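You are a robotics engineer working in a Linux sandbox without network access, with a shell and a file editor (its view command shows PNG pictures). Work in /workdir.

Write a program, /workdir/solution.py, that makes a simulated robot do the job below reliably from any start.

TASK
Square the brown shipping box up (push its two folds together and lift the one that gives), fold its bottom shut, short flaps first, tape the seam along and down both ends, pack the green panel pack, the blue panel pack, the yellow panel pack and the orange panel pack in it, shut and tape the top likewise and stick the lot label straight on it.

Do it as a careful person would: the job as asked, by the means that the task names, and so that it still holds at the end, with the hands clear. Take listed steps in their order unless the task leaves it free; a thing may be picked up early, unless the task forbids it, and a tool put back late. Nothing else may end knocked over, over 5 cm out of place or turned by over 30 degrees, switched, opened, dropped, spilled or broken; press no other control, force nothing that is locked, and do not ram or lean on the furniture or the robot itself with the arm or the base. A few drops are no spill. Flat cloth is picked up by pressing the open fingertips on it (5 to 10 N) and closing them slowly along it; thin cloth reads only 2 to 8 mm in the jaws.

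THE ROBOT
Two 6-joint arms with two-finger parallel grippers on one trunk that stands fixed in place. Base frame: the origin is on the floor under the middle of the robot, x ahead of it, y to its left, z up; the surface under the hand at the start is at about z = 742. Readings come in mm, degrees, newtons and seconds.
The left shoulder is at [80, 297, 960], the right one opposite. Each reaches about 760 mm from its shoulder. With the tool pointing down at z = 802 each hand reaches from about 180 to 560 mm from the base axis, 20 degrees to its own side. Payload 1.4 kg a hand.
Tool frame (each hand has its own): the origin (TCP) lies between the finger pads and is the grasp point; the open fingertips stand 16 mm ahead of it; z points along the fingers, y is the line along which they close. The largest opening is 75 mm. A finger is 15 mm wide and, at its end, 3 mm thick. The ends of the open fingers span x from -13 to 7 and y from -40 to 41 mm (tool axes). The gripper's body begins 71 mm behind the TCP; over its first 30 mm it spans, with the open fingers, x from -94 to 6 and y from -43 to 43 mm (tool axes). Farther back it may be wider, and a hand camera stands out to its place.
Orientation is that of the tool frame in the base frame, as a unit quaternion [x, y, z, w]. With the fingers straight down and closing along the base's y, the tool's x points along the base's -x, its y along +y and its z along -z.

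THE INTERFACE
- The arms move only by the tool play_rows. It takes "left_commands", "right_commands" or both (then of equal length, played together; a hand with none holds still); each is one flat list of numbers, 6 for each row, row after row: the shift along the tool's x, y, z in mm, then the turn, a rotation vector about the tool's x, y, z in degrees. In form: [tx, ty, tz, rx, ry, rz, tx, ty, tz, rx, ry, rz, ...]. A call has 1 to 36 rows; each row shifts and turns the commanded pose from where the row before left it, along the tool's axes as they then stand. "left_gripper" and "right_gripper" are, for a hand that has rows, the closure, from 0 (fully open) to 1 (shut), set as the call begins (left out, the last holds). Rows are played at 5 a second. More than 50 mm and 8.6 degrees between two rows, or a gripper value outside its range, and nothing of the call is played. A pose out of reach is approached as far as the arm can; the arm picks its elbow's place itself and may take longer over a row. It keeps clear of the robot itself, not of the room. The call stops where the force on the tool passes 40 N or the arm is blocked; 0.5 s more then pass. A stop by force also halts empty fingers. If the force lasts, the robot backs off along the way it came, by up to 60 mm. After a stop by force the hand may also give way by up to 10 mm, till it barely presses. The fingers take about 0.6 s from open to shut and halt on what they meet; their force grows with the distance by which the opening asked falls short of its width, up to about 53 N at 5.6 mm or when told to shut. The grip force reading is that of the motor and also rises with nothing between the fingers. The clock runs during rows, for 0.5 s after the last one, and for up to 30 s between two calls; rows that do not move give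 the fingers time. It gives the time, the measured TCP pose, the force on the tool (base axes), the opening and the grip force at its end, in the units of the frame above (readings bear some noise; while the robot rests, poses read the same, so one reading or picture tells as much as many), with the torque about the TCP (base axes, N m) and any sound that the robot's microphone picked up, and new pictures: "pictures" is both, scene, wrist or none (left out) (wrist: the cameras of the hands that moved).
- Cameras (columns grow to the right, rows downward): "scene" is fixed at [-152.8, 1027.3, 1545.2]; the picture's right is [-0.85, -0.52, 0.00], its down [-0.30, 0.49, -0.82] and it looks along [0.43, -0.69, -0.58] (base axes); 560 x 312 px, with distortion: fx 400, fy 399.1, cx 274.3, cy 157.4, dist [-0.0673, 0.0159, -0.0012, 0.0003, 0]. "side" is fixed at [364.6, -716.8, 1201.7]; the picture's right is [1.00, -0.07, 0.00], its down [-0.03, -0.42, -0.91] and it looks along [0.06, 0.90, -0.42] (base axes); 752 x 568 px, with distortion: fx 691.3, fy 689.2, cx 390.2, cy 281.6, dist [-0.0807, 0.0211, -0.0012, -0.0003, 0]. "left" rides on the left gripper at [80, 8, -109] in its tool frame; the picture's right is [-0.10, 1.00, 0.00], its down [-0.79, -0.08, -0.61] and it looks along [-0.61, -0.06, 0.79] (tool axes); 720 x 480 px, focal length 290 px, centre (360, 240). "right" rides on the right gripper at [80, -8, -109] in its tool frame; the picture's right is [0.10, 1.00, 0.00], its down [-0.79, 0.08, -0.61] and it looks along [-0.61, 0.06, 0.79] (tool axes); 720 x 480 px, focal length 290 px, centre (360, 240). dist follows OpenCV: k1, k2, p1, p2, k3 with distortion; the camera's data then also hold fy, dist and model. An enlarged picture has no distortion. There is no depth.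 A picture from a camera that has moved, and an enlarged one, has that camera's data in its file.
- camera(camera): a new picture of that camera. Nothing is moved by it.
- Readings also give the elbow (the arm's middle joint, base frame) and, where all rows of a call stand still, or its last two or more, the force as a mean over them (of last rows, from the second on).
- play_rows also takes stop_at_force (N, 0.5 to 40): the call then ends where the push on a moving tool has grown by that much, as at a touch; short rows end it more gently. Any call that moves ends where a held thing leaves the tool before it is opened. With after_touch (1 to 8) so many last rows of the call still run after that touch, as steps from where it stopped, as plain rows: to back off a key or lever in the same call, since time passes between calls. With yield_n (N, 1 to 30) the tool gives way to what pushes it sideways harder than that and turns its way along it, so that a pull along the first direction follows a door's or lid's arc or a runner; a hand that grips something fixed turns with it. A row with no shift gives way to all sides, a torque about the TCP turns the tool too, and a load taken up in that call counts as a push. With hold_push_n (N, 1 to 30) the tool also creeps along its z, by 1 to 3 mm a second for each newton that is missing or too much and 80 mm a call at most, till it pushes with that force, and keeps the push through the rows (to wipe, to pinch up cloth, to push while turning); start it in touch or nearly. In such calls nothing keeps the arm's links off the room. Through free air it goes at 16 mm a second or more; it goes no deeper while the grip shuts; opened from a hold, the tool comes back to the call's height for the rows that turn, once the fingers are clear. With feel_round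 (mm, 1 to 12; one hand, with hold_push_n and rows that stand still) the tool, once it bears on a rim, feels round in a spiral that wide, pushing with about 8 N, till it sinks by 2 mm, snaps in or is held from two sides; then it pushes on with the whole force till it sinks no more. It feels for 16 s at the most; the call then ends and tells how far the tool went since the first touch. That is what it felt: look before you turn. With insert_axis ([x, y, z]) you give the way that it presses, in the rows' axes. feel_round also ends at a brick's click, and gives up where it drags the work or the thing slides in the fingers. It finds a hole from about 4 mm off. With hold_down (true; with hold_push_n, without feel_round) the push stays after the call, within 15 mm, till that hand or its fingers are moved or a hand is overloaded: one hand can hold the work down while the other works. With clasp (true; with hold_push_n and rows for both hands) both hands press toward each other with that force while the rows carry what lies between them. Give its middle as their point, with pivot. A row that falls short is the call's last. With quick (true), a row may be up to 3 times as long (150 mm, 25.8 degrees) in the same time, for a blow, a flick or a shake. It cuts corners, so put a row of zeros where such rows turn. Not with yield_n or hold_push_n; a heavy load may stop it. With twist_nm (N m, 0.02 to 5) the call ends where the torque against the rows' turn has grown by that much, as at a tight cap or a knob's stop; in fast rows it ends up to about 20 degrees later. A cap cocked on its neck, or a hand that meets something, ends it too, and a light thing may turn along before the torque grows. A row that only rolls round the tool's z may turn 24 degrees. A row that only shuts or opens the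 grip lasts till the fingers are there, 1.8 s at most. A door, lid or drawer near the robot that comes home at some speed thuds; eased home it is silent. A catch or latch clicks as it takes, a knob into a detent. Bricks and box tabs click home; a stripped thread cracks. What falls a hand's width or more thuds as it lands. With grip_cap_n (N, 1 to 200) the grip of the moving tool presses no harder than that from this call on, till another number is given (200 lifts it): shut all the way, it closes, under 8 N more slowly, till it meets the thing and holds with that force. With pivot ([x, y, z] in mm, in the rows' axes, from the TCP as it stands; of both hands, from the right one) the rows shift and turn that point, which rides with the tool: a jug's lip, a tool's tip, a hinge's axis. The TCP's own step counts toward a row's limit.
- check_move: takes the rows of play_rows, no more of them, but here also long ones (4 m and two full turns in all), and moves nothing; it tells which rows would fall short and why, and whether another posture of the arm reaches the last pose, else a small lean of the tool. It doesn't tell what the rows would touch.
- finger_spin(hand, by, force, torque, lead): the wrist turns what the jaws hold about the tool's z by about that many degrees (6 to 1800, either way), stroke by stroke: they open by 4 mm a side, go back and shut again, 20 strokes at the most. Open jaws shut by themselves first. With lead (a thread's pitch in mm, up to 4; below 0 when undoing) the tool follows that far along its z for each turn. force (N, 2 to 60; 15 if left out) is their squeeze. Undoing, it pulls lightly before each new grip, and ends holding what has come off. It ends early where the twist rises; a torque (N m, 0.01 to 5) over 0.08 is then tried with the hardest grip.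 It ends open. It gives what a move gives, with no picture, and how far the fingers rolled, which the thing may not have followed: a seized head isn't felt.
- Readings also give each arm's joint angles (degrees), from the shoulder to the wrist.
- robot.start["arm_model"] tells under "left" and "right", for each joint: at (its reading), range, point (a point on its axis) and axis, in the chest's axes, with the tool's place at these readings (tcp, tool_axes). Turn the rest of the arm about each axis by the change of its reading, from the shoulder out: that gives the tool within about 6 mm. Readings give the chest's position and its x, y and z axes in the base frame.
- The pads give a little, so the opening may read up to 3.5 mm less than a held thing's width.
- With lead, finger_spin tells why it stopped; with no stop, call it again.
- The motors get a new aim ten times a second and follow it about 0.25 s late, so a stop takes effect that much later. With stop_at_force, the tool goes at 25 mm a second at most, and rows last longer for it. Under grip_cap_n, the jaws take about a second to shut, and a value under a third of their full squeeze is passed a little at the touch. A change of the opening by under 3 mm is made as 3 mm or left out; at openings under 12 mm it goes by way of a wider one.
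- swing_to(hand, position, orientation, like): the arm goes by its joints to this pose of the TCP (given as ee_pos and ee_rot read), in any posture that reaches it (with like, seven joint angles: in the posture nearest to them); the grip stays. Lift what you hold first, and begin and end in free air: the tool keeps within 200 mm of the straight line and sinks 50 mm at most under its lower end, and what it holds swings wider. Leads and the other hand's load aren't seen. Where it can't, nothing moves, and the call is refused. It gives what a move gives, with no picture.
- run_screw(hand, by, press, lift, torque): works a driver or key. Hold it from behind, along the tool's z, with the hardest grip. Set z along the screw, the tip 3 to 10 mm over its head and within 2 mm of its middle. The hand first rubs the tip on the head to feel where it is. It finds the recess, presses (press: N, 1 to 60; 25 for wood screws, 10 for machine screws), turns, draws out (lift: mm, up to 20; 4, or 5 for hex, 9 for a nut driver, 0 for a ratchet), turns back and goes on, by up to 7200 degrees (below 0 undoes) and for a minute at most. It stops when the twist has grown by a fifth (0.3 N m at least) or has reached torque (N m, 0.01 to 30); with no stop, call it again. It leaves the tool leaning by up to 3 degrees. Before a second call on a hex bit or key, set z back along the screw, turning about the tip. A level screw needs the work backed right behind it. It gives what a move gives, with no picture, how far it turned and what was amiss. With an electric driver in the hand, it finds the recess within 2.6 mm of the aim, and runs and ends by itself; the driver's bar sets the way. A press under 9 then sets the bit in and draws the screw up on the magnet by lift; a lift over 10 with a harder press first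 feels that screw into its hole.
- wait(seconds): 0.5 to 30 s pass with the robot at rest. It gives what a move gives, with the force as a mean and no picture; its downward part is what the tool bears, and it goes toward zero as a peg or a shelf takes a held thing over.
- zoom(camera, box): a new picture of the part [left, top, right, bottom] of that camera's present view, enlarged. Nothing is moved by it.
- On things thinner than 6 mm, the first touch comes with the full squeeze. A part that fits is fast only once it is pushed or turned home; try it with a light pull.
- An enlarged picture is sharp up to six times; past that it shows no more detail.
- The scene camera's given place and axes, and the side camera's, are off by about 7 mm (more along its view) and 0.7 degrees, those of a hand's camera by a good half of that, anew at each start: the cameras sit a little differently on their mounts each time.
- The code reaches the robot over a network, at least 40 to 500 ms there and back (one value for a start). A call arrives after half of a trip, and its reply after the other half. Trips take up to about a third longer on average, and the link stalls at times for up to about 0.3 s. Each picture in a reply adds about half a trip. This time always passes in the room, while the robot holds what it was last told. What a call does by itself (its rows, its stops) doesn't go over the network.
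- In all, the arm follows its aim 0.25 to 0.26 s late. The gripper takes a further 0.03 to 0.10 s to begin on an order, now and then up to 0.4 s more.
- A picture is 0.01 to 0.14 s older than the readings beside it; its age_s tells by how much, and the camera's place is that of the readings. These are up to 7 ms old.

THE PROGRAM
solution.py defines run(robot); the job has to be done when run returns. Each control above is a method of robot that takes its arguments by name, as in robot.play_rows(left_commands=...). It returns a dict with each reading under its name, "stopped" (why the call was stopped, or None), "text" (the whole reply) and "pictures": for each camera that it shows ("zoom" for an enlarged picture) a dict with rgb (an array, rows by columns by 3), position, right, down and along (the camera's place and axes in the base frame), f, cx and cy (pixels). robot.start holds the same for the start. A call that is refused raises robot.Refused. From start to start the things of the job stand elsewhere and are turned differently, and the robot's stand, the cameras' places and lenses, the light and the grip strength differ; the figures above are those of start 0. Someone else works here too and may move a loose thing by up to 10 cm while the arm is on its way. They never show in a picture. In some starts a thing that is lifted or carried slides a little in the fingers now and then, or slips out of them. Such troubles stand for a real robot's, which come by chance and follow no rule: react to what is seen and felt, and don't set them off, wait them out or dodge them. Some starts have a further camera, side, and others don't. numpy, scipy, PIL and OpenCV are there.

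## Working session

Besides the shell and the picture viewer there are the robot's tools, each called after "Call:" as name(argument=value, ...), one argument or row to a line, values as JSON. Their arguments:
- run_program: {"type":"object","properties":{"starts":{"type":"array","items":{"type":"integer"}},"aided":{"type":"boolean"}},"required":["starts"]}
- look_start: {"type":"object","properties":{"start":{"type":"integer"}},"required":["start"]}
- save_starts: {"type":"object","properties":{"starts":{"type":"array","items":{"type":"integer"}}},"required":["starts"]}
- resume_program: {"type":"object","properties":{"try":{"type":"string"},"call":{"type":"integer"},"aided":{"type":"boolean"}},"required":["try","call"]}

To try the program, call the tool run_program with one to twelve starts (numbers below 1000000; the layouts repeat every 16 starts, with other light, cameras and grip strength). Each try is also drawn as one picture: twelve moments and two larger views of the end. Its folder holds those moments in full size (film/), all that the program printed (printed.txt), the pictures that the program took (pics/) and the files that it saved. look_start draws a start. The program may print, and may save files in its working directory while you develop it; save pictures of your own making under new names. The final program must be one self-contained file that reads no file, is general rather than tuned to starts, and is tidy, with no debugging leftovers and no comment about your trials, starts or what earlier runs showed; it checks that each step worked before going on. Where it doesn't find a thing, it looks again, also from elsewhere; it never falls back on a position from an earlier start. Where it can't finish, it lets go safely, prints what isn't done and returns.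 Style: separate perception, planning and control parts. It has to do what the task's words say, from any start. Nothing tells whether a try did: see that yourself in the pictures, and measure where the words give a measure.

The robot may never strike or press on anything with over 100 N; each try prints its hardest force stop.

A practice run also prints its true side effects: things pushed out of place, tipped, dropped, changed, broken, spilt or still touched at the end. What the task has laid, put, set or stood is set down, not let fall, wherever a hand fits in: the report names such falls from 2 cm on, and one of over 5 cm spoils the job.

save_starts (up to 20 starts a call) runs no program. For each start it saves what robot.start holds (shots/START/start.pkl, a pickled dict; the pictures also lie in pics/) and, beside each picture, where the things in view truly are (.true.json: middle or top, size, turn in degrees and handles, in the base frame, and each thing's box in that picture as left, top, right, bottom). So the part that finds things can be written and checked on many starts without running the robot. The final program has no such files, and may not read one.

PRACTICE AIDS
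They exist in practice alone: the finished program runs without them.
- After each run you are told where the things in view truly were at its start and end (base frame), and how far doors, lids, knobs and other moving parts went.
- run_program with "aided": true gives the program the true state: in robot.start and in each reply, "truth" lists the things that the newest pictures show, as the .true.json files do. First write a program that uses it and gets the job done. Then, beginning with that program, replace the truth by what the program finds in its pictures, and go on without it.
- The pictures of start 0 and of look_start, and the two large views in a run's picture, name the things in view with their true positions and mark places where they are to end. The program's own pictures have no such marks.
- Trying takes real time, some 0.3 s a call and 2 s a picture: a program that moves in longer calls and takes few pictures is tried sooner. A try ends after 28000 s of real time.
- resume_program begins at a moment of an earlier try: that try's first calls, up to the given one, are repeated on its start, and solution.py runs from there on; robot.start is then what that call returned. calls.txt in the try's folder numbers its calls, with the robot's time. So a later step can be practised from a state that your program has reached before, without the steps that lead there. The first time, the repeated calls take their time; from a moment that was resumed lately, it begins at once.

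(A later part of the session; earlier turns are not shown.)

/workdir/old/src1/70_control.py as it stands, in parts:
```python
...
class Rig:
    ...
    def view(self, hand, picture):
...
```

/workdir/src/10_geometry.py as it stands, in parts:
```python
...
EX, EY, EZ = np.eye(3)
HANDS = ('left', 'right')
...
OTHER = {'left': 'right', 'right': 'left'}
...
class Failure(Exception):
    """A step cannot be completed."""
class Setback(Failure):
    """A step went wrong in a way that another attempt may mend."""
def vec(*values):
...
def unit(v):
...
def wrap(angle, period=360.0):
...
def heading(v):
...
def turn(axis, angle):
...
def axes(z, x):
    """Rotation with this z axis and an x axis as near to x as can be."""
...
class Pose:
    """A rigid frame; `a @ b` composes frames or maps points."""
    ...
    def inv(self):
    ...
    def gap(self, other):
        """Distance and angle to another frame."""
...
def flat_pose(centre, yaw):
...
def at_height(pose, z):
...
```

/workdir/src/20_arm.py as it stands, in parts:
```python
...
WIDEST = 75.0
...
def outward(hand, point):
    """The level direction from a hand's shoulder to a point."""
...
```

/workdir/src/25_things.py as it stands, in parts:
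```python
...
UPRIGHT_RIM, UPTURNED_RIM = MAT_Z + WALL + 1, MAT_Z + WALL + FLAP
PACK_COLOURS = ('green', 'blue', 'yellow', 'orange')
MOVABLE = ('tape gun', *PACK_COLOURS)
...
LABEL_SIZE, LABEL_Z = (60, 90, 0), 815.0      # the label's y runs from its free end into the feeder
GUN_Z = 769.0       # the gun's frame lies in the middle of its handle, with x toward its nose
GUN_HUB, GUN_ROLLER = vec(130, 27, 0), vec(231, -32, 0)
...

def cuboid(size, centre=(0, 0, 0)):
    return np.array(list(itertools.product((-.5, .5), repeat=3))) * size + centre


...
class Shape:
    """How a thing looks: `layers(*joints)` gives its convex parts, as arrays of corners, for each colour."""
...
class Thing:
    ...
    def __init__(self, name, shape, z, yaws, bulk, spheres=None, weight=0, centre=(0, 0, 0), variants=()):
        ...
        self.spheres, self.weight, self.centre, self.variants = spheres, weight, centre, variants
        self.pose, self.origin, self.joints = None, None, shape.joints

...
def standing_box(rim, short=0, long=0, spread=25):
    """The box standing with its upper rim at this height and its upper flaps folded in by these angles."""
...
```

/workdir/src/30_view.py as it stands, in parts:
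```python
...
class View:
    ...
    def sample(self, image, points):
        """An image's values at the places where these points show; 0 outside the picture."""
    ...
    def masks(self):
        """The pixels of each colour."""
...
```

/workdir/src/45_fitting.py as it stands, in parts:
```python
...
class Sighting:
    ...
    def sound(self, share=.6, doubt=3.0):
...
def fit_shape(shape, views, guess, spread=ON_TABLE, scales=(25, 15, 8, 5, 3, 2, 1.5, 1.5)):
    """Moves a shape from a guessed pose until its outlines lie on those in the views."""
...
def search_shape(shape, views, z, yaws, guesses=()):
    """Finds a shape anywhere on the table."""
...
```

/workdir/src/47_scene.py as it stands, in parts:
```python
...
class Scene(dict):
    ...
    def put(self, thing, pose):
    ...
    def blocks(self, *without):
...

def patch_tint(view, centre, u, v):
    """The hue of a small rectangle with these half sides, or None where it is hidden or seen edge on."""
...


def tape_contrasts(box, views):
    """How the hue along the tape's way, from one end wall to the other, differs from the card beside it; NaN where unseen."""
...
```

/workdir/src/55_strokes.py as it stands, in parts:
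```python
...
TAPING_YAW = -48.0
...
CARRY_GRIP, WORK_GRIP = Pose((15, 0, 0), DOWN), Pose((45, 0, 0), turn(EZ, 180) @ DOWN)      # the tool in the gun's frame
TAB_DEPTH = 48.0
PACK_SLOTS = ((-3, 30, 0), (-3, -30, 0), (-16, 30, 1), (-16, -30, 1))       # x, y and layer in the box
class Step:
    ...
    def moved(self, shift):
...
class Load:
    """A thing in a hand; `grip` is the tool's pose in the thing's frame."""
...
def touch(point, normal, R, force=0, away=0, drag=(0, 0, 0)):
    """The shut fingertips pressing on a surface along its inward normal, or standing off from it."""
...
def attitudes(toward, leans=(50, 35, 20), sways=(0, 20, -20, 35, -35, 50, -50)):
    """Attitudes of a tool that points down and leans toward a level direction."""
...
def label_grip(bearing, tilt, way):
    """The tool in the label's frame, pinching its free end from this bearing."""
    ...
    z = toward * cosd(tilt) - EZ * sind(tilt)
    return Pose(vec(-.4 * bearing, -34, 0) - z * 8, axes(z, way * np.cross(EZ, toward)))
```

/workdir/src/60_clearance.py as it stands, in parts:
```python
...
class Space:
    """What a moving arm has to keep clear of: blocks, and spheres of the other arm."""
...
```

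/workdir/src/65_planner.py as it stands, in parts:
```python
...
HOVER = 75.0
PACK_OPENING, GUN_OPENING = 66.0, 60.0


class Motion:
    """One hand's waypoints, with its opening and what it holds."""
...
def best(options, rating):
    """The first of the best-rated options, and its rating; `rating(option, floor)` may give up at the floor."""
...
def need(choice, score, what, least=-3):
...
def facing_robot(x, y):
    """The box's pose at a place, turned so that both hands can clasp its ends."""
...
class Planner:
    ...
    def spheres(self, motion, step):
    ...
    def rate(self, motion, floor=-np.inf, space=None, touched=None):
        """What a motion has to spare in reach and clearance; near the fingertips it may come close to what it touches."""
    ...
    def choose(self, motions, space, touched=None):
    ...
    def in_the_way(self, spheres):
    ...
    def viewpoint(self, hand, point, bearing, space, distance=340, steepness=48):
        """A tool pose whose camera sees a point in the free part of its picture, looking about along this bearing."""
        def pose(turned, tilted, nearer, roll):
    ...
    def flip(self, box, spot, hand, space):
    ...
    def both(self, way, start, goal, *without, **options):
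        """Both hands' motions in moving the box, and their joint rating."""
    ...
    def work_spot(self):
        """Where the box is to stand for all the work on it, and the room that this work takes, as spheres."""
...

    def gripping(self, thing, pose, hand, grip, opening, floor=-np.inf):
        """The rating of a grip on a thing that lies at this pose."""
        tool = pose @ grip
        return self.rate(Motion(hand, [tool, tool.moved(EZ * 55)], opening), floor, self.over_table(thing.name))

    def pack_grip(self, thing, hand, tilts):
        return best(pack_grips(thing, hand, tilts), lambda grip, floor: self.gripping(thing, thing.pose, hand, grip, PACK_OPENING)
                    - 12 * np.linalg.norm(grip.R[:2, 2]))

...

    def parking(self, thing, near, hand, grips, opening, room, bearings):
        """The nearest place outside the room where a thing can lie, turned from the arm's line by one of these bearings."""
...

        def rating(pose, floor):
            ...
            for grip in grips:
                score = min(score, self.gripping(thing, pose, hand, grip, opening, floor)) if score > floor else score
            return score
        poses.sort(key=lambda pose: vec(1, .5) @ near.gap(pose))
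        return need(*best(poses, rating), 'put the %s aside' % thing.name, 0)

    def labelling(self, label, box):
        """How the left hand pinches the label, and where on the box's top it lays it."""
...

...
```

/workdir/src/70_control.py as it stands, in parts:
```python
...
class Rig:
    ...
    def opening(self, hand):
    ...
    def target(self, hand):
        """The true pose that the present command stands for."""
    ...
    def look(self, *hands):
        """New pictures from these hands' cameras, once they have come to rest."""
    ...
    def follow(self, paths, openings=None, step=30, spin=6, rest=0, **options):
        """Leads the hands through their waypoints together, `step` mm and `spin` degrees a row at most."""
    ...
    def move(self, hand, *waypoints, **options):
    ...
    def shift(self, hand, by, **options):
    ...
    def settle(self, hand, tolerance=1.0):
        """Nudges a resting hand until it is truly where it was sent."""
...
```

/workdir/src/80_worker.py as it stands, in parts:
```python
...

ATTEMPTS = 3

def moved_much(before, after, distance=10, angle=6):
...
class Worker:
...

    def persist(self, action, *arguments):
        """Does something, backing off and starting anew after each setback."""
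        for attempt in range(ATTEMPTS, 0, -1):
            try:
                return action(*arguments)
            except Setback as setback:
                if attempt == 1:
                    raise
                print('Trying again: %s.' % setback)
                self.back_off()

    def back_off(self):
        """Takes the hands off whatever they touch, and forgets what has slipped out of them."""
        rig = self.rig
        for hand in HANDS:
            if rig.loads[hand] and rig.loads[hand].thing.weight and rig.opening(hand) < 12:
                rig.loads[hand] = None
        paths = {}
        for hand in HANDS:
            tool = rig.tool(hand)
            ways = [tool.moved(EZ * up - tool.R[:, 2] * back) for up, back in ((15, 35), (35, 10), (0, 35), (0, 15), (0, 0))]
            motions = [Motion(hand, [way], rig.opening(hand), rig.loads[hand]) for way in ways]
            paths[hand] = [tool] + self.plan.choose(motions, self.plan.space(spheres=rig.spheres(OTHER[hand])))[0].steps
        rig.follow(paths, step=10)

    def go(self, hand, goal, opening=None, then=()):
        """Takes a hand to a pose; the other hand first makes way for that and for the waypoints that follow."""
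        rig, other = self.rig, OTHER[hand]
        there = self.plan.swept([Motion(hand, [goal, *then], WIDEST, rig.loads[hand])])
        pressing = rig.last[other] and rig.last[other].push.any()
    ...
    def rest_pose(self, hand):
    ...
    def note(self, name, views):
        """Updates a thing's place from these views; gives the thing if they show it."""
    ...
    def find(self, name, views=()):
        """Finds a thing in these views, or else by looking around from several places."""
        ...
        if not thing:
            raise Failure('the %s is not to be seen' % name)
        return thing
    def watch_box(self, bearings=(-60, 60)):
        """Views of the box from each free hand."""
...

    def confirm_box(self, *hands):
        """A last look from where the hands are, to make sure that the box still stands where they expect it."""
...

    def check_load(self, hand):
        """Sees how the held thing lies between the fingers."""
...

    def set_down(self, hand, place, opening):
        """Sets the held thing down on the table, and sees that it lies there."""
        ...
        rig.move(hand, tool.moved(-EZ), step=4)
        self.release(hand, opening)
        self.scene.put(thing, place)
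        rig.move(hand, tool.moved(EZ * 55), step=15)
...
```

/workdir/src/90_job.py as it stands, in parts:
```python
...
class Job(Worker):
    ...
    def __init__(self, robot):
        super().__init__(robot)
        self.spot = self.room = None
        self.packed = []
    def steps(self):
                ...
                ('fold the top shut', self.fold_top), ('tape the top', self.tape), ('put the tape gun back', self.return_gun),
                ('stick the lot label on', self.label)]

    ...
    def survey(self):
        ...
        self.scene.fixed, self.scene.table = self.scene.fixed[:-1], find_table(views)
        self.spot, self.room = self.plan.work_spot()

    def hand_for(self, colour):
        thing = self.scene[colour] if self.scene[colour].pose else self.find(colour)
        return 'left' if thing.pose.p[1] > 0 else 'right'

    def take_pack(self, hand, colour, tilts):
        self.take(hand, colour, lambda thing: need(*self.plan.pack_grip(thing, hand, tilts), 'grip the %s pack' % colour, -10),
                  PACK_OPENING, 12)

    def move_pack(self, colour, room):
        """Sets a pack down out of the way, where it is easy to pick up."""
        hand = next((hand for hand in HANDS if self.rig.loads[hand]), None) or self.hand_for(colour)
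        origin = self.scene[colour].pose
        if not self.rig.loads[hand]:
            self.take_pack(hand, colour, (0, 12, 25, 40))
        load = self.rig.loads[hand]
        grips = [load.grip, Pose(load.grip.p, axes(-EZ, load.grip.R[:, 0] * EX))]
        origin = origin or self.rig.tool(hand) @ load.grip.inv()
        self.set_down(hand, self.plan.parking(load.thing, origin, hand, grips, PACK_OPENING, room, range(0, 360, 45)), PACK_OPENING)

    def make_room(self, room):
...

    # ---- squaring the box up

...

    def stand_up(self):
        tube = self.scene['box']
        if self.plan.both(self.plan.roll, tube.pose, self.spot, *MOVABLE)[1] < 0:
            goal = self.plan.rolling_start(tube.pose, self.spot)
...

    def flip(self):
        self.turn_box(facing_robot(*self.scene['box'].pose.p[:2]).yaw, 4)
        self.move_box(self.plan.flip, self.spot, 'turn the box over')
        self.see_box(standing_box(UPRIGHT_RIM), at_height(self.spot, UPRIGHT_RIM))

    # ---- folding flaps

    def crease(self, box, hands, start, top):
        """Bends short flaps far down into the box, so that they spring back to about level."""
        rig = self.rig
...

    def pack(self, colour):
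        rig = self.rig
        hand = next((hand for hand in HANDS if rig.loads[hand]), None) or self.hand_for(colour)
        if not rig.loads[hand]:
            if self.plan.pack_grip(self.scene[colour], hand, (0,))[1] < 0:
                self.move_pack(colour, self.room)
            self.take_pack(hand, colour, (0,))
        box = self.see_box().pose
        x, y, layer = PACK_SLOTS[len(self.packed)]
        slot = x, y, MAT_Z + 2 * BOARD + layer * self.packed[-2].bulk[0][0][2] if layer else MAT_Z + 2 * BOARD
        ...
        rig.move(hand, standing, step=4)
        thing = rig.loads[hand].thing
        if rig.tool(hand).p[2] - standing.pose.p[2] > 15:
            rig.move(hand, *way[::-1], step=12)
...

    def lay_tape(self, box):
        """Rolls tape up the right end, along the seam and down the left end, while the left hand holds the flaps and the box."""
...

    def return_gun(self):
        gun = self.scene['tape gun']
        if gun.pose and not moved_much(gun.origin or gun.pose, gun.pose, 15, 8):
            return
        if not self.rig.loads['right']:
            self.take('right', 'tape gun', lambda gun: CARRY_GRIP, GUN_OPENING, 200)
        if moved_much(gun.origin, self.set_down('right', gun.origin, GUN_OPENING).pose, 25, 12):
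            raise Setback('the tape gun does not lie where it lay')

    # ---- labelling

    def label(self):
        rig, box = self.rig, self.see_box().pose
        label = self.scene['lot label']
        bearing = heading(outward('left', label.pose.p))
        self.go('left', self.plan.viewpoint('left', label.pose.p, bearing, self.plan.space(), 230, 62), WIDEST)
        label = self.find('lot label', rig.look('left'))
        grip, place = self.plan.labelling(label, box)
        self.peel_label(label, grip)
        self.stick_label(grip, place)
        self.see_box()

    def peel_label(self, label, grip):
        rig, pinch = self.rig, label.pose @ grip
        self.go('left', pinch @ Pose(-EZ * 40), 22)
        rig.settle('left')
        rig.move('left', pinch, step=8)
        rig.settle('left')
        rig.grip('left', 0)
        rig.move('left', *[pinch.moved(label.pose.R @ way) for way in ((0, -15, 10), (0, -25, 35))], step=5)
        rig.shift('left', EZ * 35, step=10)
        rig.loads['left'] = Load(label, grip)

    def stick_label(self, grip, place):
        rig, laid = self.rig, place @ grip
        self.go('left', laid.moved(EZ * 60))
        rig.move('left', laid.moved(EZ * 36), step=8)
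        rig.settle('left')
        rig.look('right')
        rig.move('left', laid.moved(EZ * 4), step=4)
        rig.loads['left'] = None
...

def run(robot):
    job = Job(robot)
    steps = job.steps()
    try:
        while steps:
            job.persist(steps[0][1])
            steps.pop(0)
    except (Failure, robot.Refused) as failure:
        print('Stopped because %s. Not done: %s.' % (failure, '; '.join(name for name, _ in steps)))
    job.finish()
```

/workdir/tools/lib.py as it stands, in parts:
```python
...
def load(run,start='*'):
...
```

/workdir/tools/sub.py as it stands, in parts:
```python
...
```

View /workdir/view/m.png

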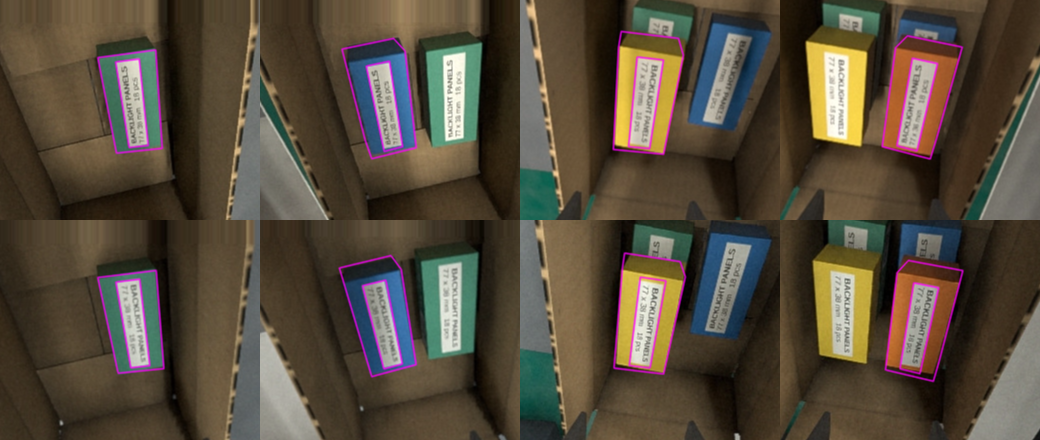

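```bash
cd /workdir && cat > tools/jumps.py <<'E'
import glob,pickle,numpy as np,os,sys
for d in sorted(glob.glob('/workdir/runs/*')):
    if int(d.split('/')[-1][:3])<int(sys.argv[1]) or not os.path.exists(d+'/log.pkl'): continue
    L=pickle.load(open(d+'/log.pkl','rb')); last={}
    if 'fresh' not in L[0]: continue
    for i,e in enumerate(L):
        if e.get('stopped') and 'left the tool' in e['stopped']: print(d[-11:],e['n'],'SLIP',e['where'],e['stopped'][:40],[round(e[h+'_ee_pos'][2]) for h in('left','right')])
        for k in e['fresh']:
            if not(k.endswith('pack') or k in('red tape gun','label feeder','box left wall','boxing leaflet')): continue
            c=np.array(e['truth'][k]['centre'])
            if k in last and np.linalg.norm(c-last[k][0])>(20 if 'box ' in k else 6) and abs(c[2]-last[k][0][2])<3 and (c[2]<775 or 'feeder' in k or 'box' in k):
                W=[w for x in L[last[k][1]+1:i+1] for w in x['where']]
                if not any(w in W for w in ('set_down','perform','raise_fold','part_folds')if k!='label feeder'): print(d[-11:],L[last[k][1]]['n'],e['n'],k,last[k][0],c,e['where'][-4:])
            last[k]=(c,i)
E
python3 tools/jumps.py 60 | cut -c1-170 | head -50
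```

```text
061_start29 98 99 green panel pack [301. 180. 760.] [290. 181. 760.] ['square', 'open_sleeve']
061_start31 46 47 box left wall [508.  84. 773.] [513.  57. 775.] ['square', 'open_sleeve']
062_start31 105 106 box left wall [486.  42. 750.] [479.  21. 752.] ['main']
062_start32 137 138 yellow panel pack [ 322. -218.  761.] [ 313. -262.  760.] ['main']
062_start32 141 142 yellow panel pack [ 313. -263.  760.] [ 311. -269.  760.] ['main']
062_start32 151 152 yellow panel pack [ 310. -278.  760.] [ 311. -284.  760.] ['main']
062_start32 158 159 yellow panel pack [ 311. -285.  760.] [ 312. -292.  760.] ['main']
062_start32 164 165 red tape gun [ 454. -343.  769.] [ 459. -339.  769.] ['main', 'settle']
062_start32 167 168 yellow panel pack [ 312. -292.  760.] [ 313. -298.  760.] ['main']
066_start32 161 162 yellow panel pack [ 320. -221.  760.] [ 319. -227.  760.] ['main']
067_start33 50 SLIP ['square', 'make_room', 'move_pack', 'take_pack', 'take'] stopped in row 7 (right hand): the held  [939, 833]
067_start33 49 50 orange panel pack [ 400. -229.  760.] [ 394. -225.  760.] ['make_room', 'move_pack', 'take_pack', 'take']
067_start33 101 102 box left wall [429. 131. 750.] [428. 106. 750.] ['square', 'push_folds']
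067_start33 119 SLIP ['square', 'make_room', 'move_pack', 'take_pack', 'take'] stopped in row 7 (right hand): the held  [939, 836]
067_start33 185 186 box left wall [401. 100. 868.] [307.  87. 868.] ['fold_bottom', 'fold_long']
067_start34 103 104 yellow panel pack [ 316. -277.  760.] [ 310. -296.  760.] ['square', 'push_folds']
067_start37 122 123 box left wall [407.  81. 869.] [327.  70. 868.] ['fold_bottom', 'fold_long']
067_start38 50 SLIP ['square', 'make_room', 'move_pack', 'take_pack', 'take'] stopped in row 7 (left hand): the held t [830, 940]
067_start38 51 SLIP ['square', 'make_room', 'back_off'] stopped in row 1 (left hand): the held t [830, 940]
067_start38 111 112 box left wall [406.  79. 868.] [315.  81. 868.] ['fold_bottom', 'fold_long']
067_start39 90 91 box left wall [408. -27. 750.] [402. -63. 750.] ['square', 'push_folds']
067_start39 119 137 label feeder [529. 224. 777.] [522. 229. 777.] ['square', 'raise_fold']
067_start40 103 104 box left wall [379.  58. 868.] [293.  58. 868.] ['fold_bottom', 'fold_long']
068_start42 197 198 box left wall [416. 194. 778.] [412. 221. 778.] ['see_box', 'watch_box', 'go', 'travel']
068_start42 233 234 green panel pack [318. 318. 760.] [311. 340. 760.] ['see_box', 'watch_box', 'go', 'travel']
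068_start42 233 234 box left wall [410. 221. 777.] [403. 247. 777.] ['see_box', 'watch_box', 'go', 'travel']
068_start44 63 64 yellow panel pack [ 340. -277.  761.] [ 339. -283.  761.] ['square', 'push_folds']
068_start46 62 63 yellow panel pack [ 414. -341.  760.] [ 367. -363.  760.] ['square', 'push_folds', 'go', 'travel']
068_start46 400 401 green panel pack [389.  13. 769.] [359.  16. 769.] ['fold_top', 'let_flaps_go']
068_start46 400 401 blue panel pack [328.  12. 769.] [298.  12. 769.] ['fold_top', 'let_flaps_go']
068_start46 396 401 box left wall [360. 124. 794.] [326. 127. 794.] ['fold_top', 'let_flaps_go']
070_start58 82 SLIP ['square', 'lay_sleeve_out', 'make_room', 'move_pack', 'take_pack', 'take'] stopped in row 7 (right hand): the held  [940, 826]
```

```bash
cd /workdir && cat >> src/47_scene.py <<'E'
def moved_to(thing, views):
    """The new place of a thing, if these views show that it has been shifted."""
    sighting = fit_shape(thing.shape, views, thing.pose)
    if not sighting.sound(.7, 5):
        sighting = search_shape(thing.shape, views, thing.z, thing.yaws)
    return at_height(sighting.pose, thing.z) if sighting.sound(.8) and 18 < thing.pose.gap(sighting.pose)[0] < 130 else None


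def shows_pack(view, thing, pose):
    """Whether a pack's colour shows round the edge of its top, as it would with the pack at this pose."""
    points = pose @ (np.array(list(itertools.product(np.linspace(-.42, .42, 15), (-.39, -.33, .33, .39), [0]))) * thing.bulk[0][0])
    return view.sample(view.masks['table' if thing.name == 'green' else thing.name], points).mean() > .35


def flattened_label(label, views, expected):
    """How a pinched label, which droops from the fingers, will lie when it is laid flat; None if it is not seen."""
    pinch = Pose(LABEL_PINCH)
    sighting = max((fit_shape(label.shape, views, expected @ pinch @ Pose(R=turn(EX, -droop)) @ pinch.inv(), vec(8, 8, 4, 10, 8, 12))
                    for droop in (10, 20, 30)), key=lambda sighting: sighting.share)
    return flat_pose(at_height(sighting.pose @ pinch, expected.p[2]).p, sighting.pose.yaw) @ pinch.inv() if sighting.share > .55 else None


E
cat > /tmp/e.py <<'E'
exec(open('/workdir/tools/sub.py').read())
sub('25',"GUN_Z = 769.0 ","LABEL_PINCH = vec(0, -34, 0)\nGUN_Z = 769.0 ")
sub('55',"vec(-.4 * bearing, -34, 0) - z * 8","LABEL_PINCH - EX * .4 * bearing - z * 8")
sub('55',"TAB_DEPTH = 48.0","TAB_DEPTH = 45.0")
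swap('80',"    def persist(","    def go(",'''    def persist(self, action, *arguments):
        """Does something, backing off and starting anew after each setback."""
        for attempt in range(ATTEMPTS):
            try:
                if attempt:
                    self.recover()
                return action(*arguments)
            except Setback as setback:
                if attempt == ATTEMPTS - 1:
                    raise
                print('Trying again: %s.' % setback)

    def recover(self):
        """Takes the hands off whatever they touch, and sets a pack or the gun back where it was taken from."""
        rig, paths = self.rig, {}
        for hand in HANDS:
            tool = rig.tool(hand)
            ways = [tool.moved(EZ * up - tool.R[:, 2] * back) for up, back in ((15, 35), (35, 10), (0, 35), (0, 15), (0, 0))]
            motions = [Motion(hand, [way], rig.opening(hand), rig.loads[hand]) for way in ways]
            paths[hand] = [tool] + self.plan.choose(motions, self.plan.space(spheres=rig.spheres(OTHER[hand])))[0].steps
        rig.follow(paths, step=10)
        for hand, load in rig.loads.items():
            if load and load.thing.name in MOVABLE:
                if rig.opening(hand) < 12:
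                    rig.loads[hand] = None
                else:
                    self.set_down(hand, load.thing.source)

''')
sub('80',"ATTEMPTS = 3","ATTEMPTS = 4")
swap('80',"    def confirm_box(","    def check_load(",'''    def confirm_box(self):
        """A last look from where the hands are, to make sure that the box and the things round it are where they expect them."""
        box, views = self.scene['box'], self.rig.look(*HANDS)
        sighting = fit_shape(Shape(box.shape.layers, box.joints, box.shape.spreads), views, box.pose)
        if sighting.share < .5 or sighting.sound() and moved_much(box.pose, sighting.pose, 12):
            self.note('box', views)
            raise Setback('the box has moved')
        if self.keep_track(views):
            raise Setback('something has been moved')

    def keep_track(self, views):
        """Notes the packs and the gun where these views show them shifted; tells whether any is."""
        things = [thing for name, thing in self.scene.items() if name in MOVABLE and thing.pose]
        places = [(thing, moved_to(thing, views)) for thing in things]
        return any([self.scene.put(thing, place) for thing, place in places if place])

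    # ---- picking up and setting down

    def locate(self, name):
        return self.scene[name] if self.scene[name].pose else self.find(name)

    def take(self, hand, name, choose_grip):
        """Grips a thing where a last look from above finds it, and lifts it."""
        rig, thing, (opening, force) = self.rig, self.locate(name), HANDLING[name]
        for _ in range(ATTEMPTS):
            grip, expected = choose_grip(thing), thing.pose
            above = [(expected @ grip).moved(EZ * height) for height in (HOVER, 55)]
            above = need(*self.plan.choose([Motion(hand, [pose]) for pose in above], None), 'reach the %s' % title(name), -6).steps[0].pose
            self.go(hand, above, opening)
            views = rig.look(hand)
            thing = self.find(name, views)
            if not self.keep_track(views) and not moved_much(expected, thing.pose) and not moved_much(above, rig.target(hand)):
                break
        else:
            raise Setback('the %s does not stay put' % title(name))
        tool = thing.pose @ grip
        rig.move(hand, tool.moved(EZ * 40), tool, step=12)
        rig.settle(hand)
        rig.grip(hand, 0, 5, grip_cap_n=force)
        if abs(rig.opening(hand) - thing.bulk[0][0][1] + 1) > 6 or rig.tool(hand).gap(tool)[0] > 10:
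            rig.grip(hand, opening, grip_cap_n=200)
            rig.move(hand, above)
            raise Setback('the grip on the %s missed' % title(name))
        rig.loads[hand], thing.source, thing.pose = Load(thing, grip), thing.pose, None
        rig.move(hand, tool.moved(EZ * 55), step=9)

''')
sub('80',"def set_down(self, hand, place, opening):","def set_down(self, hand, place):")
sub('80',"        self.release(hand, opening)\n        self.scene.put","        self.release(hand, HANDLING[thing.name][0])\n        self.scene.put")
sub('80',"raise Failure('the %s is not to be seen' % name)","raise Setback('the %s is not to be seen' % title(name))")
sub('25',"self.pose, self.origin, self.joints = None, None, shape.joints","self.pose, self.source, self.joints = None, None, shape.joints")
sub('25',"def cuboid(","def title(name):\n    return name + ' panel pack' * (name in PACK_COLOURS)\n\n\ndef cuboid(")
sub('65',"PACK_OPENING, GUN_OPENING = 66.0, 60.0\n","PACK_OPENING, GUN_OPENING = 66.0, 60.0\nHANDLING = {'tape gun': (GUN_OPENING, 200), **dict.fromkeys(PACK_COLOURS, (PACK_OPENING, 12))}     # opening and grip force\n")
sub('65',"def gripping(self, thing, pose, hand, grip, opening, floor","def gripping(self, thing, pose, hand, grip, floor")
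sub('65',"tool.moved(EZ * 55)], opening), floor","tool.moved(EZ * 55)], HANDLING[thing.name][0]), floor")
sub('65',"hand, grip, PACK_OPENING)","hand, grip)")
sub('65',"def parking(self, thing, near, hand, grips, opening, room, bearings):","def parking(self, thing, hand, grips, room, bearings):")
sub('65',"hand, grip, opening, floor))","hand, grip, floor))")
sub('65',"near.gap(pose)","thing.source.gap(pose)")
sub('65',"'put the %s aside' % thing.name","'put the %s aside' % title(thing.name)")
sub('90',"self.spot = self.room = None","self.spot = self.room = self.gun_home = None")
sub('90',"        self.spot, self.room = self.plan.work_spot()\n","        self.spot, self.room = self.plan.work_spot()\n        self.gun_home = self.scene['tape gun'].pose\n")
swap('90',"    def hand_for(","    # ---- squaring",'''    def hand_for(self, colour):
        return 'left' if self.locate(colour).pose.p[1] > self.spot.p[1] else 'right'

    def take_pack(self, hand, colour, tilts):
        self.take(hand, colour, lambda thing: need(*self.plan.pack_grip(thing, hand, tilts), 'grip the %s' % title(colour), -10))

    def move_pack(self, colour, room):
        """Sets a pack down out of the way, where it is easy to pick up."""
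        hand = self.hand_for(colour)
        self.take_pack(hand, colour, (0, 12, 25, 40))
        load = self.rig.loads[hand]
        grips = [load.grip, Pose(load.grip.p, axes(-EZ, load.grip.R[:, 0] * EX))]
        self.set_down(hand, self.plan.parking(load.thing, hand, grips, room, range(0, 360, 45)))

    def make_room(self, room):
        for name in self.plan.in_the_way(room):
            self.persist(self.turn_gun if name == 'tape gun' else partial(self.move_pack, name), np.vstack([room, self.room]))

''')
swap('90',"    def stand_up(","        if self.plan.both(","    def stand_up(self):\n        tube = self.see_box()\n")
swap('90',"    def flip(self):","    # ---- folding flaps",'''    def flip(self):
        self.turn_box(facing_robot(*self.see_box().pose.p[:2]).yaw, 4)
        self.move_box(self.plan.flip, self.spot, 'turn the box over')
        box = self.see_box(standing_box(UPRIGHT_RIM), at_height(self.spot, UPRIGHT_RIM)).pose
        if (tape_contrasts(at_height(box, UPTURNED_RIM), self.rig.look(*HANDS))[:9] > 3 * TAPE_CONTRAST).all():
            self.scene.put(standing_box(UPTURNED_RIM, 90, 90), at_height(box, UPTURNED_RIM))
            raise Setback('the box has not turned over')

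''')
sub('47',"def patch_tint(","TAPE_CONTRAST = .08\n\n\ndef patch_tint(")
swap('90',"    def pack(self","        box = self.see_box().pose\n        x, y",'''    def pack(self, colour):
        rig, hand = self.rig, self.hand_for(colour)
        if self.plan.pack_grip(self.scene[colour], hand, (0,))[1] < 0:
            self.move_pack(colour, self.room)
        self.take_pack(hand, colour, (0,))
''')
swap('90',"        thing = rig.loads[hand].thing\n","    def lay_tape(",'''        thing, place = rig.loads[hand].thing, rig.tool(hand) @ rig.loads[hand].grip.inv()
        if rig.tool(hand).p[2] - standing.pose.p[2] > 15:
            rig.move(hand, *way[::-1], step=12)
            raise Setback('the %s does not go down' % title(colour))
        self.release(hand, rig.opening(hand) + 9)
        rig.move(hand, *way[::-1], step=15)
        if not shows_pack(*rig.look(hand), thing, place):
            raise Setback('the %s is not seen in the box' % title(colour))
        self.packed.append(self.scene.pop(colour))

    # ---- taping

    def turn_gun(self, room):
        """Lays the gun out of the way, turned so that the wrist can take it in its working grip."""
        self.take('right', 'tape gun', lambda gun: CARRY_GRIP)
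        self.set_down('right', self.plan.parking(self.scene['tape gun'], 'right', [CARRY_GRIP, WORK_GRIP], room, (76, 90, 104, -76, -90, -104)))

    def tape(self):
        self.see_box()
        self.turn_box(TAPING_YAW, 7)
        gun = self.locate('tape gun')
        if self.plan.gripping(gun, gun.pose, 'right', WORK_GRIP) < 3:
            self.persist(self.turn_gun, self.room)
        self.take('right', 'tape gun', lambda gun: WORK_GRIP)
        self.rig.shift('right', EZ * 90, step=15)
        box = self.see_box().pose
        self.lay_tape(box)
        self.set_down('right', gun.source)
        views = self.watch_box((box.yaw - 10, box.yaw + 140))
        box = self.find('box', views)
        if box.joints[3:].min() < 78 or (tape_contrasts(box.pose, views) < TAPE_CONTRAST).any():
            raise Setback('the tape does not run all along the seam and down both ends')

''')
swap('90',"    def return_gun(","def run(robot)",'''    def return_gun(self):
        if moved_much(self.gun_home, self.locate('tape gun').pose, 15, 8):
            self.take('right', 'tape gun', lambda gun: CARRY_GRIP)
            if moved_much(self.gun_home, self.set_down('right', self.gun_home).pose, 25, 12):
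                raise Setback('the tape gun does not lie where it lay')

    # ---- labelling

    def label(self):
        rig, box = self.rig, self.see_box().pose
        if not rig.loads['left']:
            self.peel_label(box)
        place = need(*self.plan.label_place(box, rig.loads['left'].grip), 'lay the label on')
        self.hold_label_over(place)
        self.press_label_on(place)
        views = self.watch_box()
        stuck = fit_shape(self.scene['lot label'].shape, views, place)
        if not stuck.sound() or abs(wrap(stuck.pose.yaw - self.find('box', views).pose.yaw, 90)) > 8:
            raise Failure('the label does not lie straight on the box')

    def peel_label(self, box):
        rig, where = self.rig, self.scene['lot label'].pose.p
        self.go('left', self.plan.viewpoint('left', where, heading(outward('left', where)), self.plan.space(), 230, 62), WIDEST)
        label = self.find('lot label', rig.look('left'))
        grip = need(*self.plan.label_pinch(label, box), 'take the label')
        pinch = label.pose @ grip
        self.go('left', pinch @ Pose(-EZ * 40), 22)
        rig.settle('left')
        rig.move('left', pinch, step=8)
        rig.settle('left')
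        rig.grip('left', 0)
        rig.move('left', *[pinch.moved(label.pose.R @ way) for way in ((0, -15, 10), (0, -25, 35))], step=5)
        rig.shift('left', EZ * 35, step=10)
        rig.loads['left'] = Load(label, grip)

    def hold_label_over(self, place):
        """Brings the label over its place, and squares it to the box as the right camera sees it."""
        rig, label = self.rig, self.scene['lot label']
        self.go('left', (place @ rig.loads['left'].grip).moved(EZ * 60))
        for _ in range(2):
            rig.move('left', (place @ rig.loads['left'].grip).moved(EZ * 36), step=8)
            rig.settle('left')
            seen = flattened_label(label, rig.look('right'), place.moved(EZ * 36))
            if not seen:
                rig.loads['left'] = None
                raise Setback('the label is not in the fingers')
            rig.loads['left'] = Load(label, seen.inv() @ place.moved(EZ * 36) @ rig.loads['left'].grip)

    def press_label_on(self, place):
        rig, laid = self.rig, place @ self.rig.loads['left'].grip
        rig.move('left', laid.moved(EZ * 36), laid.moved(EZ * 4), step=4)
        rig.loads['left'] = None
        R = need(*self.plan.dabbing(place, rig.spheres('left')), 'press the label on', -15)
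        first = label_dab(place, R, 25)
        self.go('right', first[0], 0)
        rig.move('right', *first[1:4], step=8)
        rig.grip('left', 8)
        back = -unit(laid.R[:, 2] * (1, 1, 0))
        rig.move('left', laid.moved(back * 15 + EZ * 4), step=4)
        rig.move('left', laid.moved(back * 45 + EZ * 4), laid.moved(back * 60 + EZ * 40), step=10)
        self.go('left', self.rest_pose('left'))
        rig.move('right', *first[4:], *label_dab(place, R, 0), *label_dab(place, R, -30), step=8)

    def finish(self):
        for hand in HANDS:
            self.go(hand, self.rest_pose(hand))

    def give_up(self):
        """Sets down what the hands hold and takes them out of the way."""
        self.recover()
        if self.rig.loads['left']:
            self.go('left', (self.scene['lot label'].pose @ self.rig.loads['left'].grip).moved(EZ * 15))
            self.release('left', 22)
        self.finish()


''')
swap('90',"def run(robot)",None,'''def run(robot):
    job = Job(robot)
    steps = job.steps()
    try:
        while steps:
            job.persist(steps[0][1])
            steps.pop(0)
    except Failure as failure:
        print('Stopped because %s. Not done: %s.' % (failure, '; '.join(name for name, _ in steps)))
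        try:
            job.persist(job.give_up)
        except Failure as failure:
            print('The hands could not be cleared because %s.' % failure)
''')
sub('90',"('stick the lot label on', self.label)]","('stick the lot label on', self.label), ('take the hands clear', self.finish)]")
swap('65',"    def labelling(",None,'''    # ---- the label

    def label_place(self, box, grip):
        """Where on the box's top the left hand can lay the label, lengthwise beside the seam."""
        top, others = Space(self.scene['box'].blocks()), self.space('box')

        def rating(place, floor):
            ways = [(place @ flat_pose((0, 0, height), yaw) @ grip) for height, yaw in ((5, -6), (5, 6), (60, 0))]
            return self.rate(Motion('left', ways), floor, others, [top] * 3)
        return best((box @ flat_pose((0, y, 3), yaw) for y in (38, -38) for yaw in (-90, 90)), rating)

    def label_pinch(self, label, box):
        """How the left hand pinches the label's free end."""
        space, feeder = self.space('lot label'), Space(label.blocks()[:1])

        def rating(grip, floor):
            pinch = label.pose @ grip
            taking = Motion('left', [pinch @ Pose(-EZ * 40), pinch, pinch.moved(label.pose.R @ (0, -25, 70))], 22)
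            score = self.rate(taking, floor, space, [feeder] * 3)
            return min(score, self.label_place(box, grip)[1]) if score > floor else score
        return best((label_grip(bearing, tilt, way) for tilt in (18, 24, 30) for bearing in (0, 15, -15, 30, -30, 45, -45) for way in (-1, 1)), rating)

    def dabbing(self, place, left_arm):
        """The right hand's attitude for pressing the label on while the left hand still holds it."""
        top, space = Space(self.scene['box'].blocks()), self.space('box', spheres=left_arm)
        return best(attitudes(-place.R[:, 1], (20, 35, 50)), lambda R, floor: self.rate(Motion('right', label_dab(place, R, 25)[:3]), floor, space, [top] * 3))


''')
open('/workdir/src/55_strokes.py','a').write('''def label_dab(place, R, y):
    """The right fingertips pressing once on the label's middle line."""
    return [touch(place @ (0, y, 0), -EZ, R, *press) for press in ((0, 20), (0, 0), (7, 0), (7, 0), (0, 0), (0, 12))]


''')
E
python3 /tmp/e.py; grep -n "class Failure" -A8 src/10_geometry.py; grep -n "def wrap" -A3 src/10_geometry.py; grep -n "Refused" src/*.py; sed -n 1,200p tools/dry.py
```

```text
23:class Failure(Exception):
24-    """A step cannot be completed."""
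25-
26-
27-class Setback(Failure):
28-    """A step went wrong in a way that another attempt may mend."""
29-
30-
31-def vec(*values):
48:def wrap(angle, period=360.0):
49-    return (angle + period / 2) % period - period / 2
50-
51-
#!/usr/bin/env python3
# dry.py layout... : run solution.py against a kinematic mock (no physics, perception replaced by belief)
import sys,pickle,os,time,numpy as np
from scipy.spatial.transform import Rotation
LAY=pickle.load(open('/workdir/tools/layouts.pkl','rb'))
def dry(k):
    F=os.environ.get('OUT','/workdir/solution.py')
    N={}; exec(compile(open(F).read(),F,'exec'),N); T=LAY[k]['truth']; Pose=N['Pose']; fp=N['flat_pose']
    class Mock:
        class Refused(Exception): pass
        def __init__(s):
            s.start=pickle.load(open(f'/workdir/shots/{116+(k-116)%16}/start.pkl','rb')); R=N.get('RESUME')
            s.pics=s.start['pictures']; s.r=dict(R['read'] if R else s.start); s.t=s.r['time']; s.held={}
            s.arms={h:N['Arm'](h) for h in N['HANDS']}
            s.p=N['thaw'](R['job']).rig.aim if R else {h:Pose(s.r[h+'_ee_pos'],Rotation.from_quat(s.r[h+'_ee_rot']).as_matrix()) for h in N['HANDS']}
        def out(s):
            for h,p in s.p.items():
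                g=N['SPY'].job.rig; q=s.arms[h].inverse(p)[0]; f=(g.last[h] or N['Step'](None)).forces(g.loads[h])
                if f:
                    q0=q
                    for _ in range(3): q=q0+N['JOINT_GIVE']*g.arms[h].torques(q,f)
                    p=s.arms[h].forward(q)
                s.r.update({h+'_ee_pos':list(p.p),h+'_ee_rot':list(Rotation.from_matrix(p.R).as_quat()),h+'_joint angles':list(np.insert(q,2,0))})
            s.r.update(time=round(s.t,1),stopped=None,text='',pictures=dict(s.pics,zoom=s.pics['left'])); s.r.pop('truth',None); return dict(s.r)
        def play_rows(s,**a):
            for h in s.p:
                rows=np.array(a.get(h+'_commands',[])).reshape(-1,6); worst=9
                if len(rows): n=len(rows)
                elif h+'_gripper' in a: print('gripper without rows')
                for r in rows:
                    assert np.linalg.norm(r[:3])<=50 and np.linalg.norm(r[3:])<=8.6,('row too long',r)
                    s.p[h]=s.p[h]@Pose(r[:3],N['from_rotvec'](r[3:]))
                    q,sp=s.arms[h].inverse(s.p[h]); m=min((q-N['JOINT_RANGE'][:,0]).min(),(N['JOINT_RANGE'][:,1]-q).min(),sp/2)
                    if m<worst: worst,wq=m,q
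                if worst<-1: N['print']('UNREACH',h,round(worst,1),wq,sys._getframe(4).f_code.co_name,sys._getframe(5).f_code.co_name)
                if h+'_gripper' in a:
                    w=75*(1-a[h+'_gripper'])
                    if w==0 and 'grip_cap_n' in a: s.held[h]=45 if a['grip_cap_n']<100 else 22
                    elif w>s.held.get(h,0): s.held[h]=0
                    s.r[h+'_width']=max(w,s.held.get(h,0))
            s.t+=.2*n+.9; r=s.out(); g=N['SPY'].job.rig; g.reading=r
            gap=N['apart'](g.spheres('left'),g.spheres('right'))
            if gap<0: N['print']('ARMS TOUCH',round(gap),sys._getframe(4).f_code.co_name,sys._getframe(5).f_code.co_name)
            return r
        def swing_to(s,hand,position,orientation,like=None):
            s.p[hand]=Pose(position,Rotation.from_quat(orientation).as_matrix()); return s.out()
        def __getattr__(s,n): return lambda **k: s.out()
    def true_pose(name):
        if 'seen' in LAY[k]: return fp(*LAY[k]['seen'][name])
        if name=='box': return fp(T['box']['centre'],T['box']['yaw'])
        if name=='tape gun': t=T.get('red tape gun') or LAY[0]['truth']['red tape gun']; return fp(t['handles'][0],t['yaw'])
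        if name=='lot label': t=T['label feeder']; return fp(t['centre'],t['yaw'])@Pose((0,-38,0))
        t=T[name+' panel pack']; return fp(t['centre'],t['yaw'])
    def card(points):
        if 'card' in LAY[k]: p,R,half=LAY[k]['card']; return N['Block'](Pose(p,R),2*half)
        t=T.get('boxing leaflet',dict(centre=[720,60],yaw=-90,size=[420,193])); R=N['turn'](N['EZ'],t['yaw']+90); foot=np.array([*t['centre'][:2],740])-R[:,0]*t['size'][1]/2
        return N['Block'](Pose(foot,R@N['turn'](N['EY'],31)),(60,470,330),(28,0,165))
    def cal(arms,views):
        for h,e in LAY[k].get('errors',{}).items(): arms[h].errors=e.copy()
        return np.zeros((0,3)),True
    N['calibrate_arms']=cal; N['find_card']=card; N['height_error']=lambda *a:0
    N['find_table']=lambda v:LAY[k].get('table',np.float32([[250,-700],[900,-700],[900,700],[250,700]]))
    N['recognise']=lambda t,v,*a:(t,N['Sighting'](t.pose or true_pose(t.name),t.shape.joints,1,500,.5))
    N['fit_shape']=lambda sh,v,g,*a,**k:N['Sighting'](g,sh.joints,1,500,.5)
    if os.path.exists('/workdir/tools/dry_patch.py'): exec(open('/workdir/tools/dry_patch.py').read(),N)
    d=f'/tmp/dry/000_start{k}'; os.makedirs(d,exist_ok=True); os.chdir(d); t=time.process_time(); print('== layout',k); m=Mock(); N['run'](m); print('   cpu',round(time.process_time()-t))
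for k in sys.argv[1:]: dry(int(k))
```

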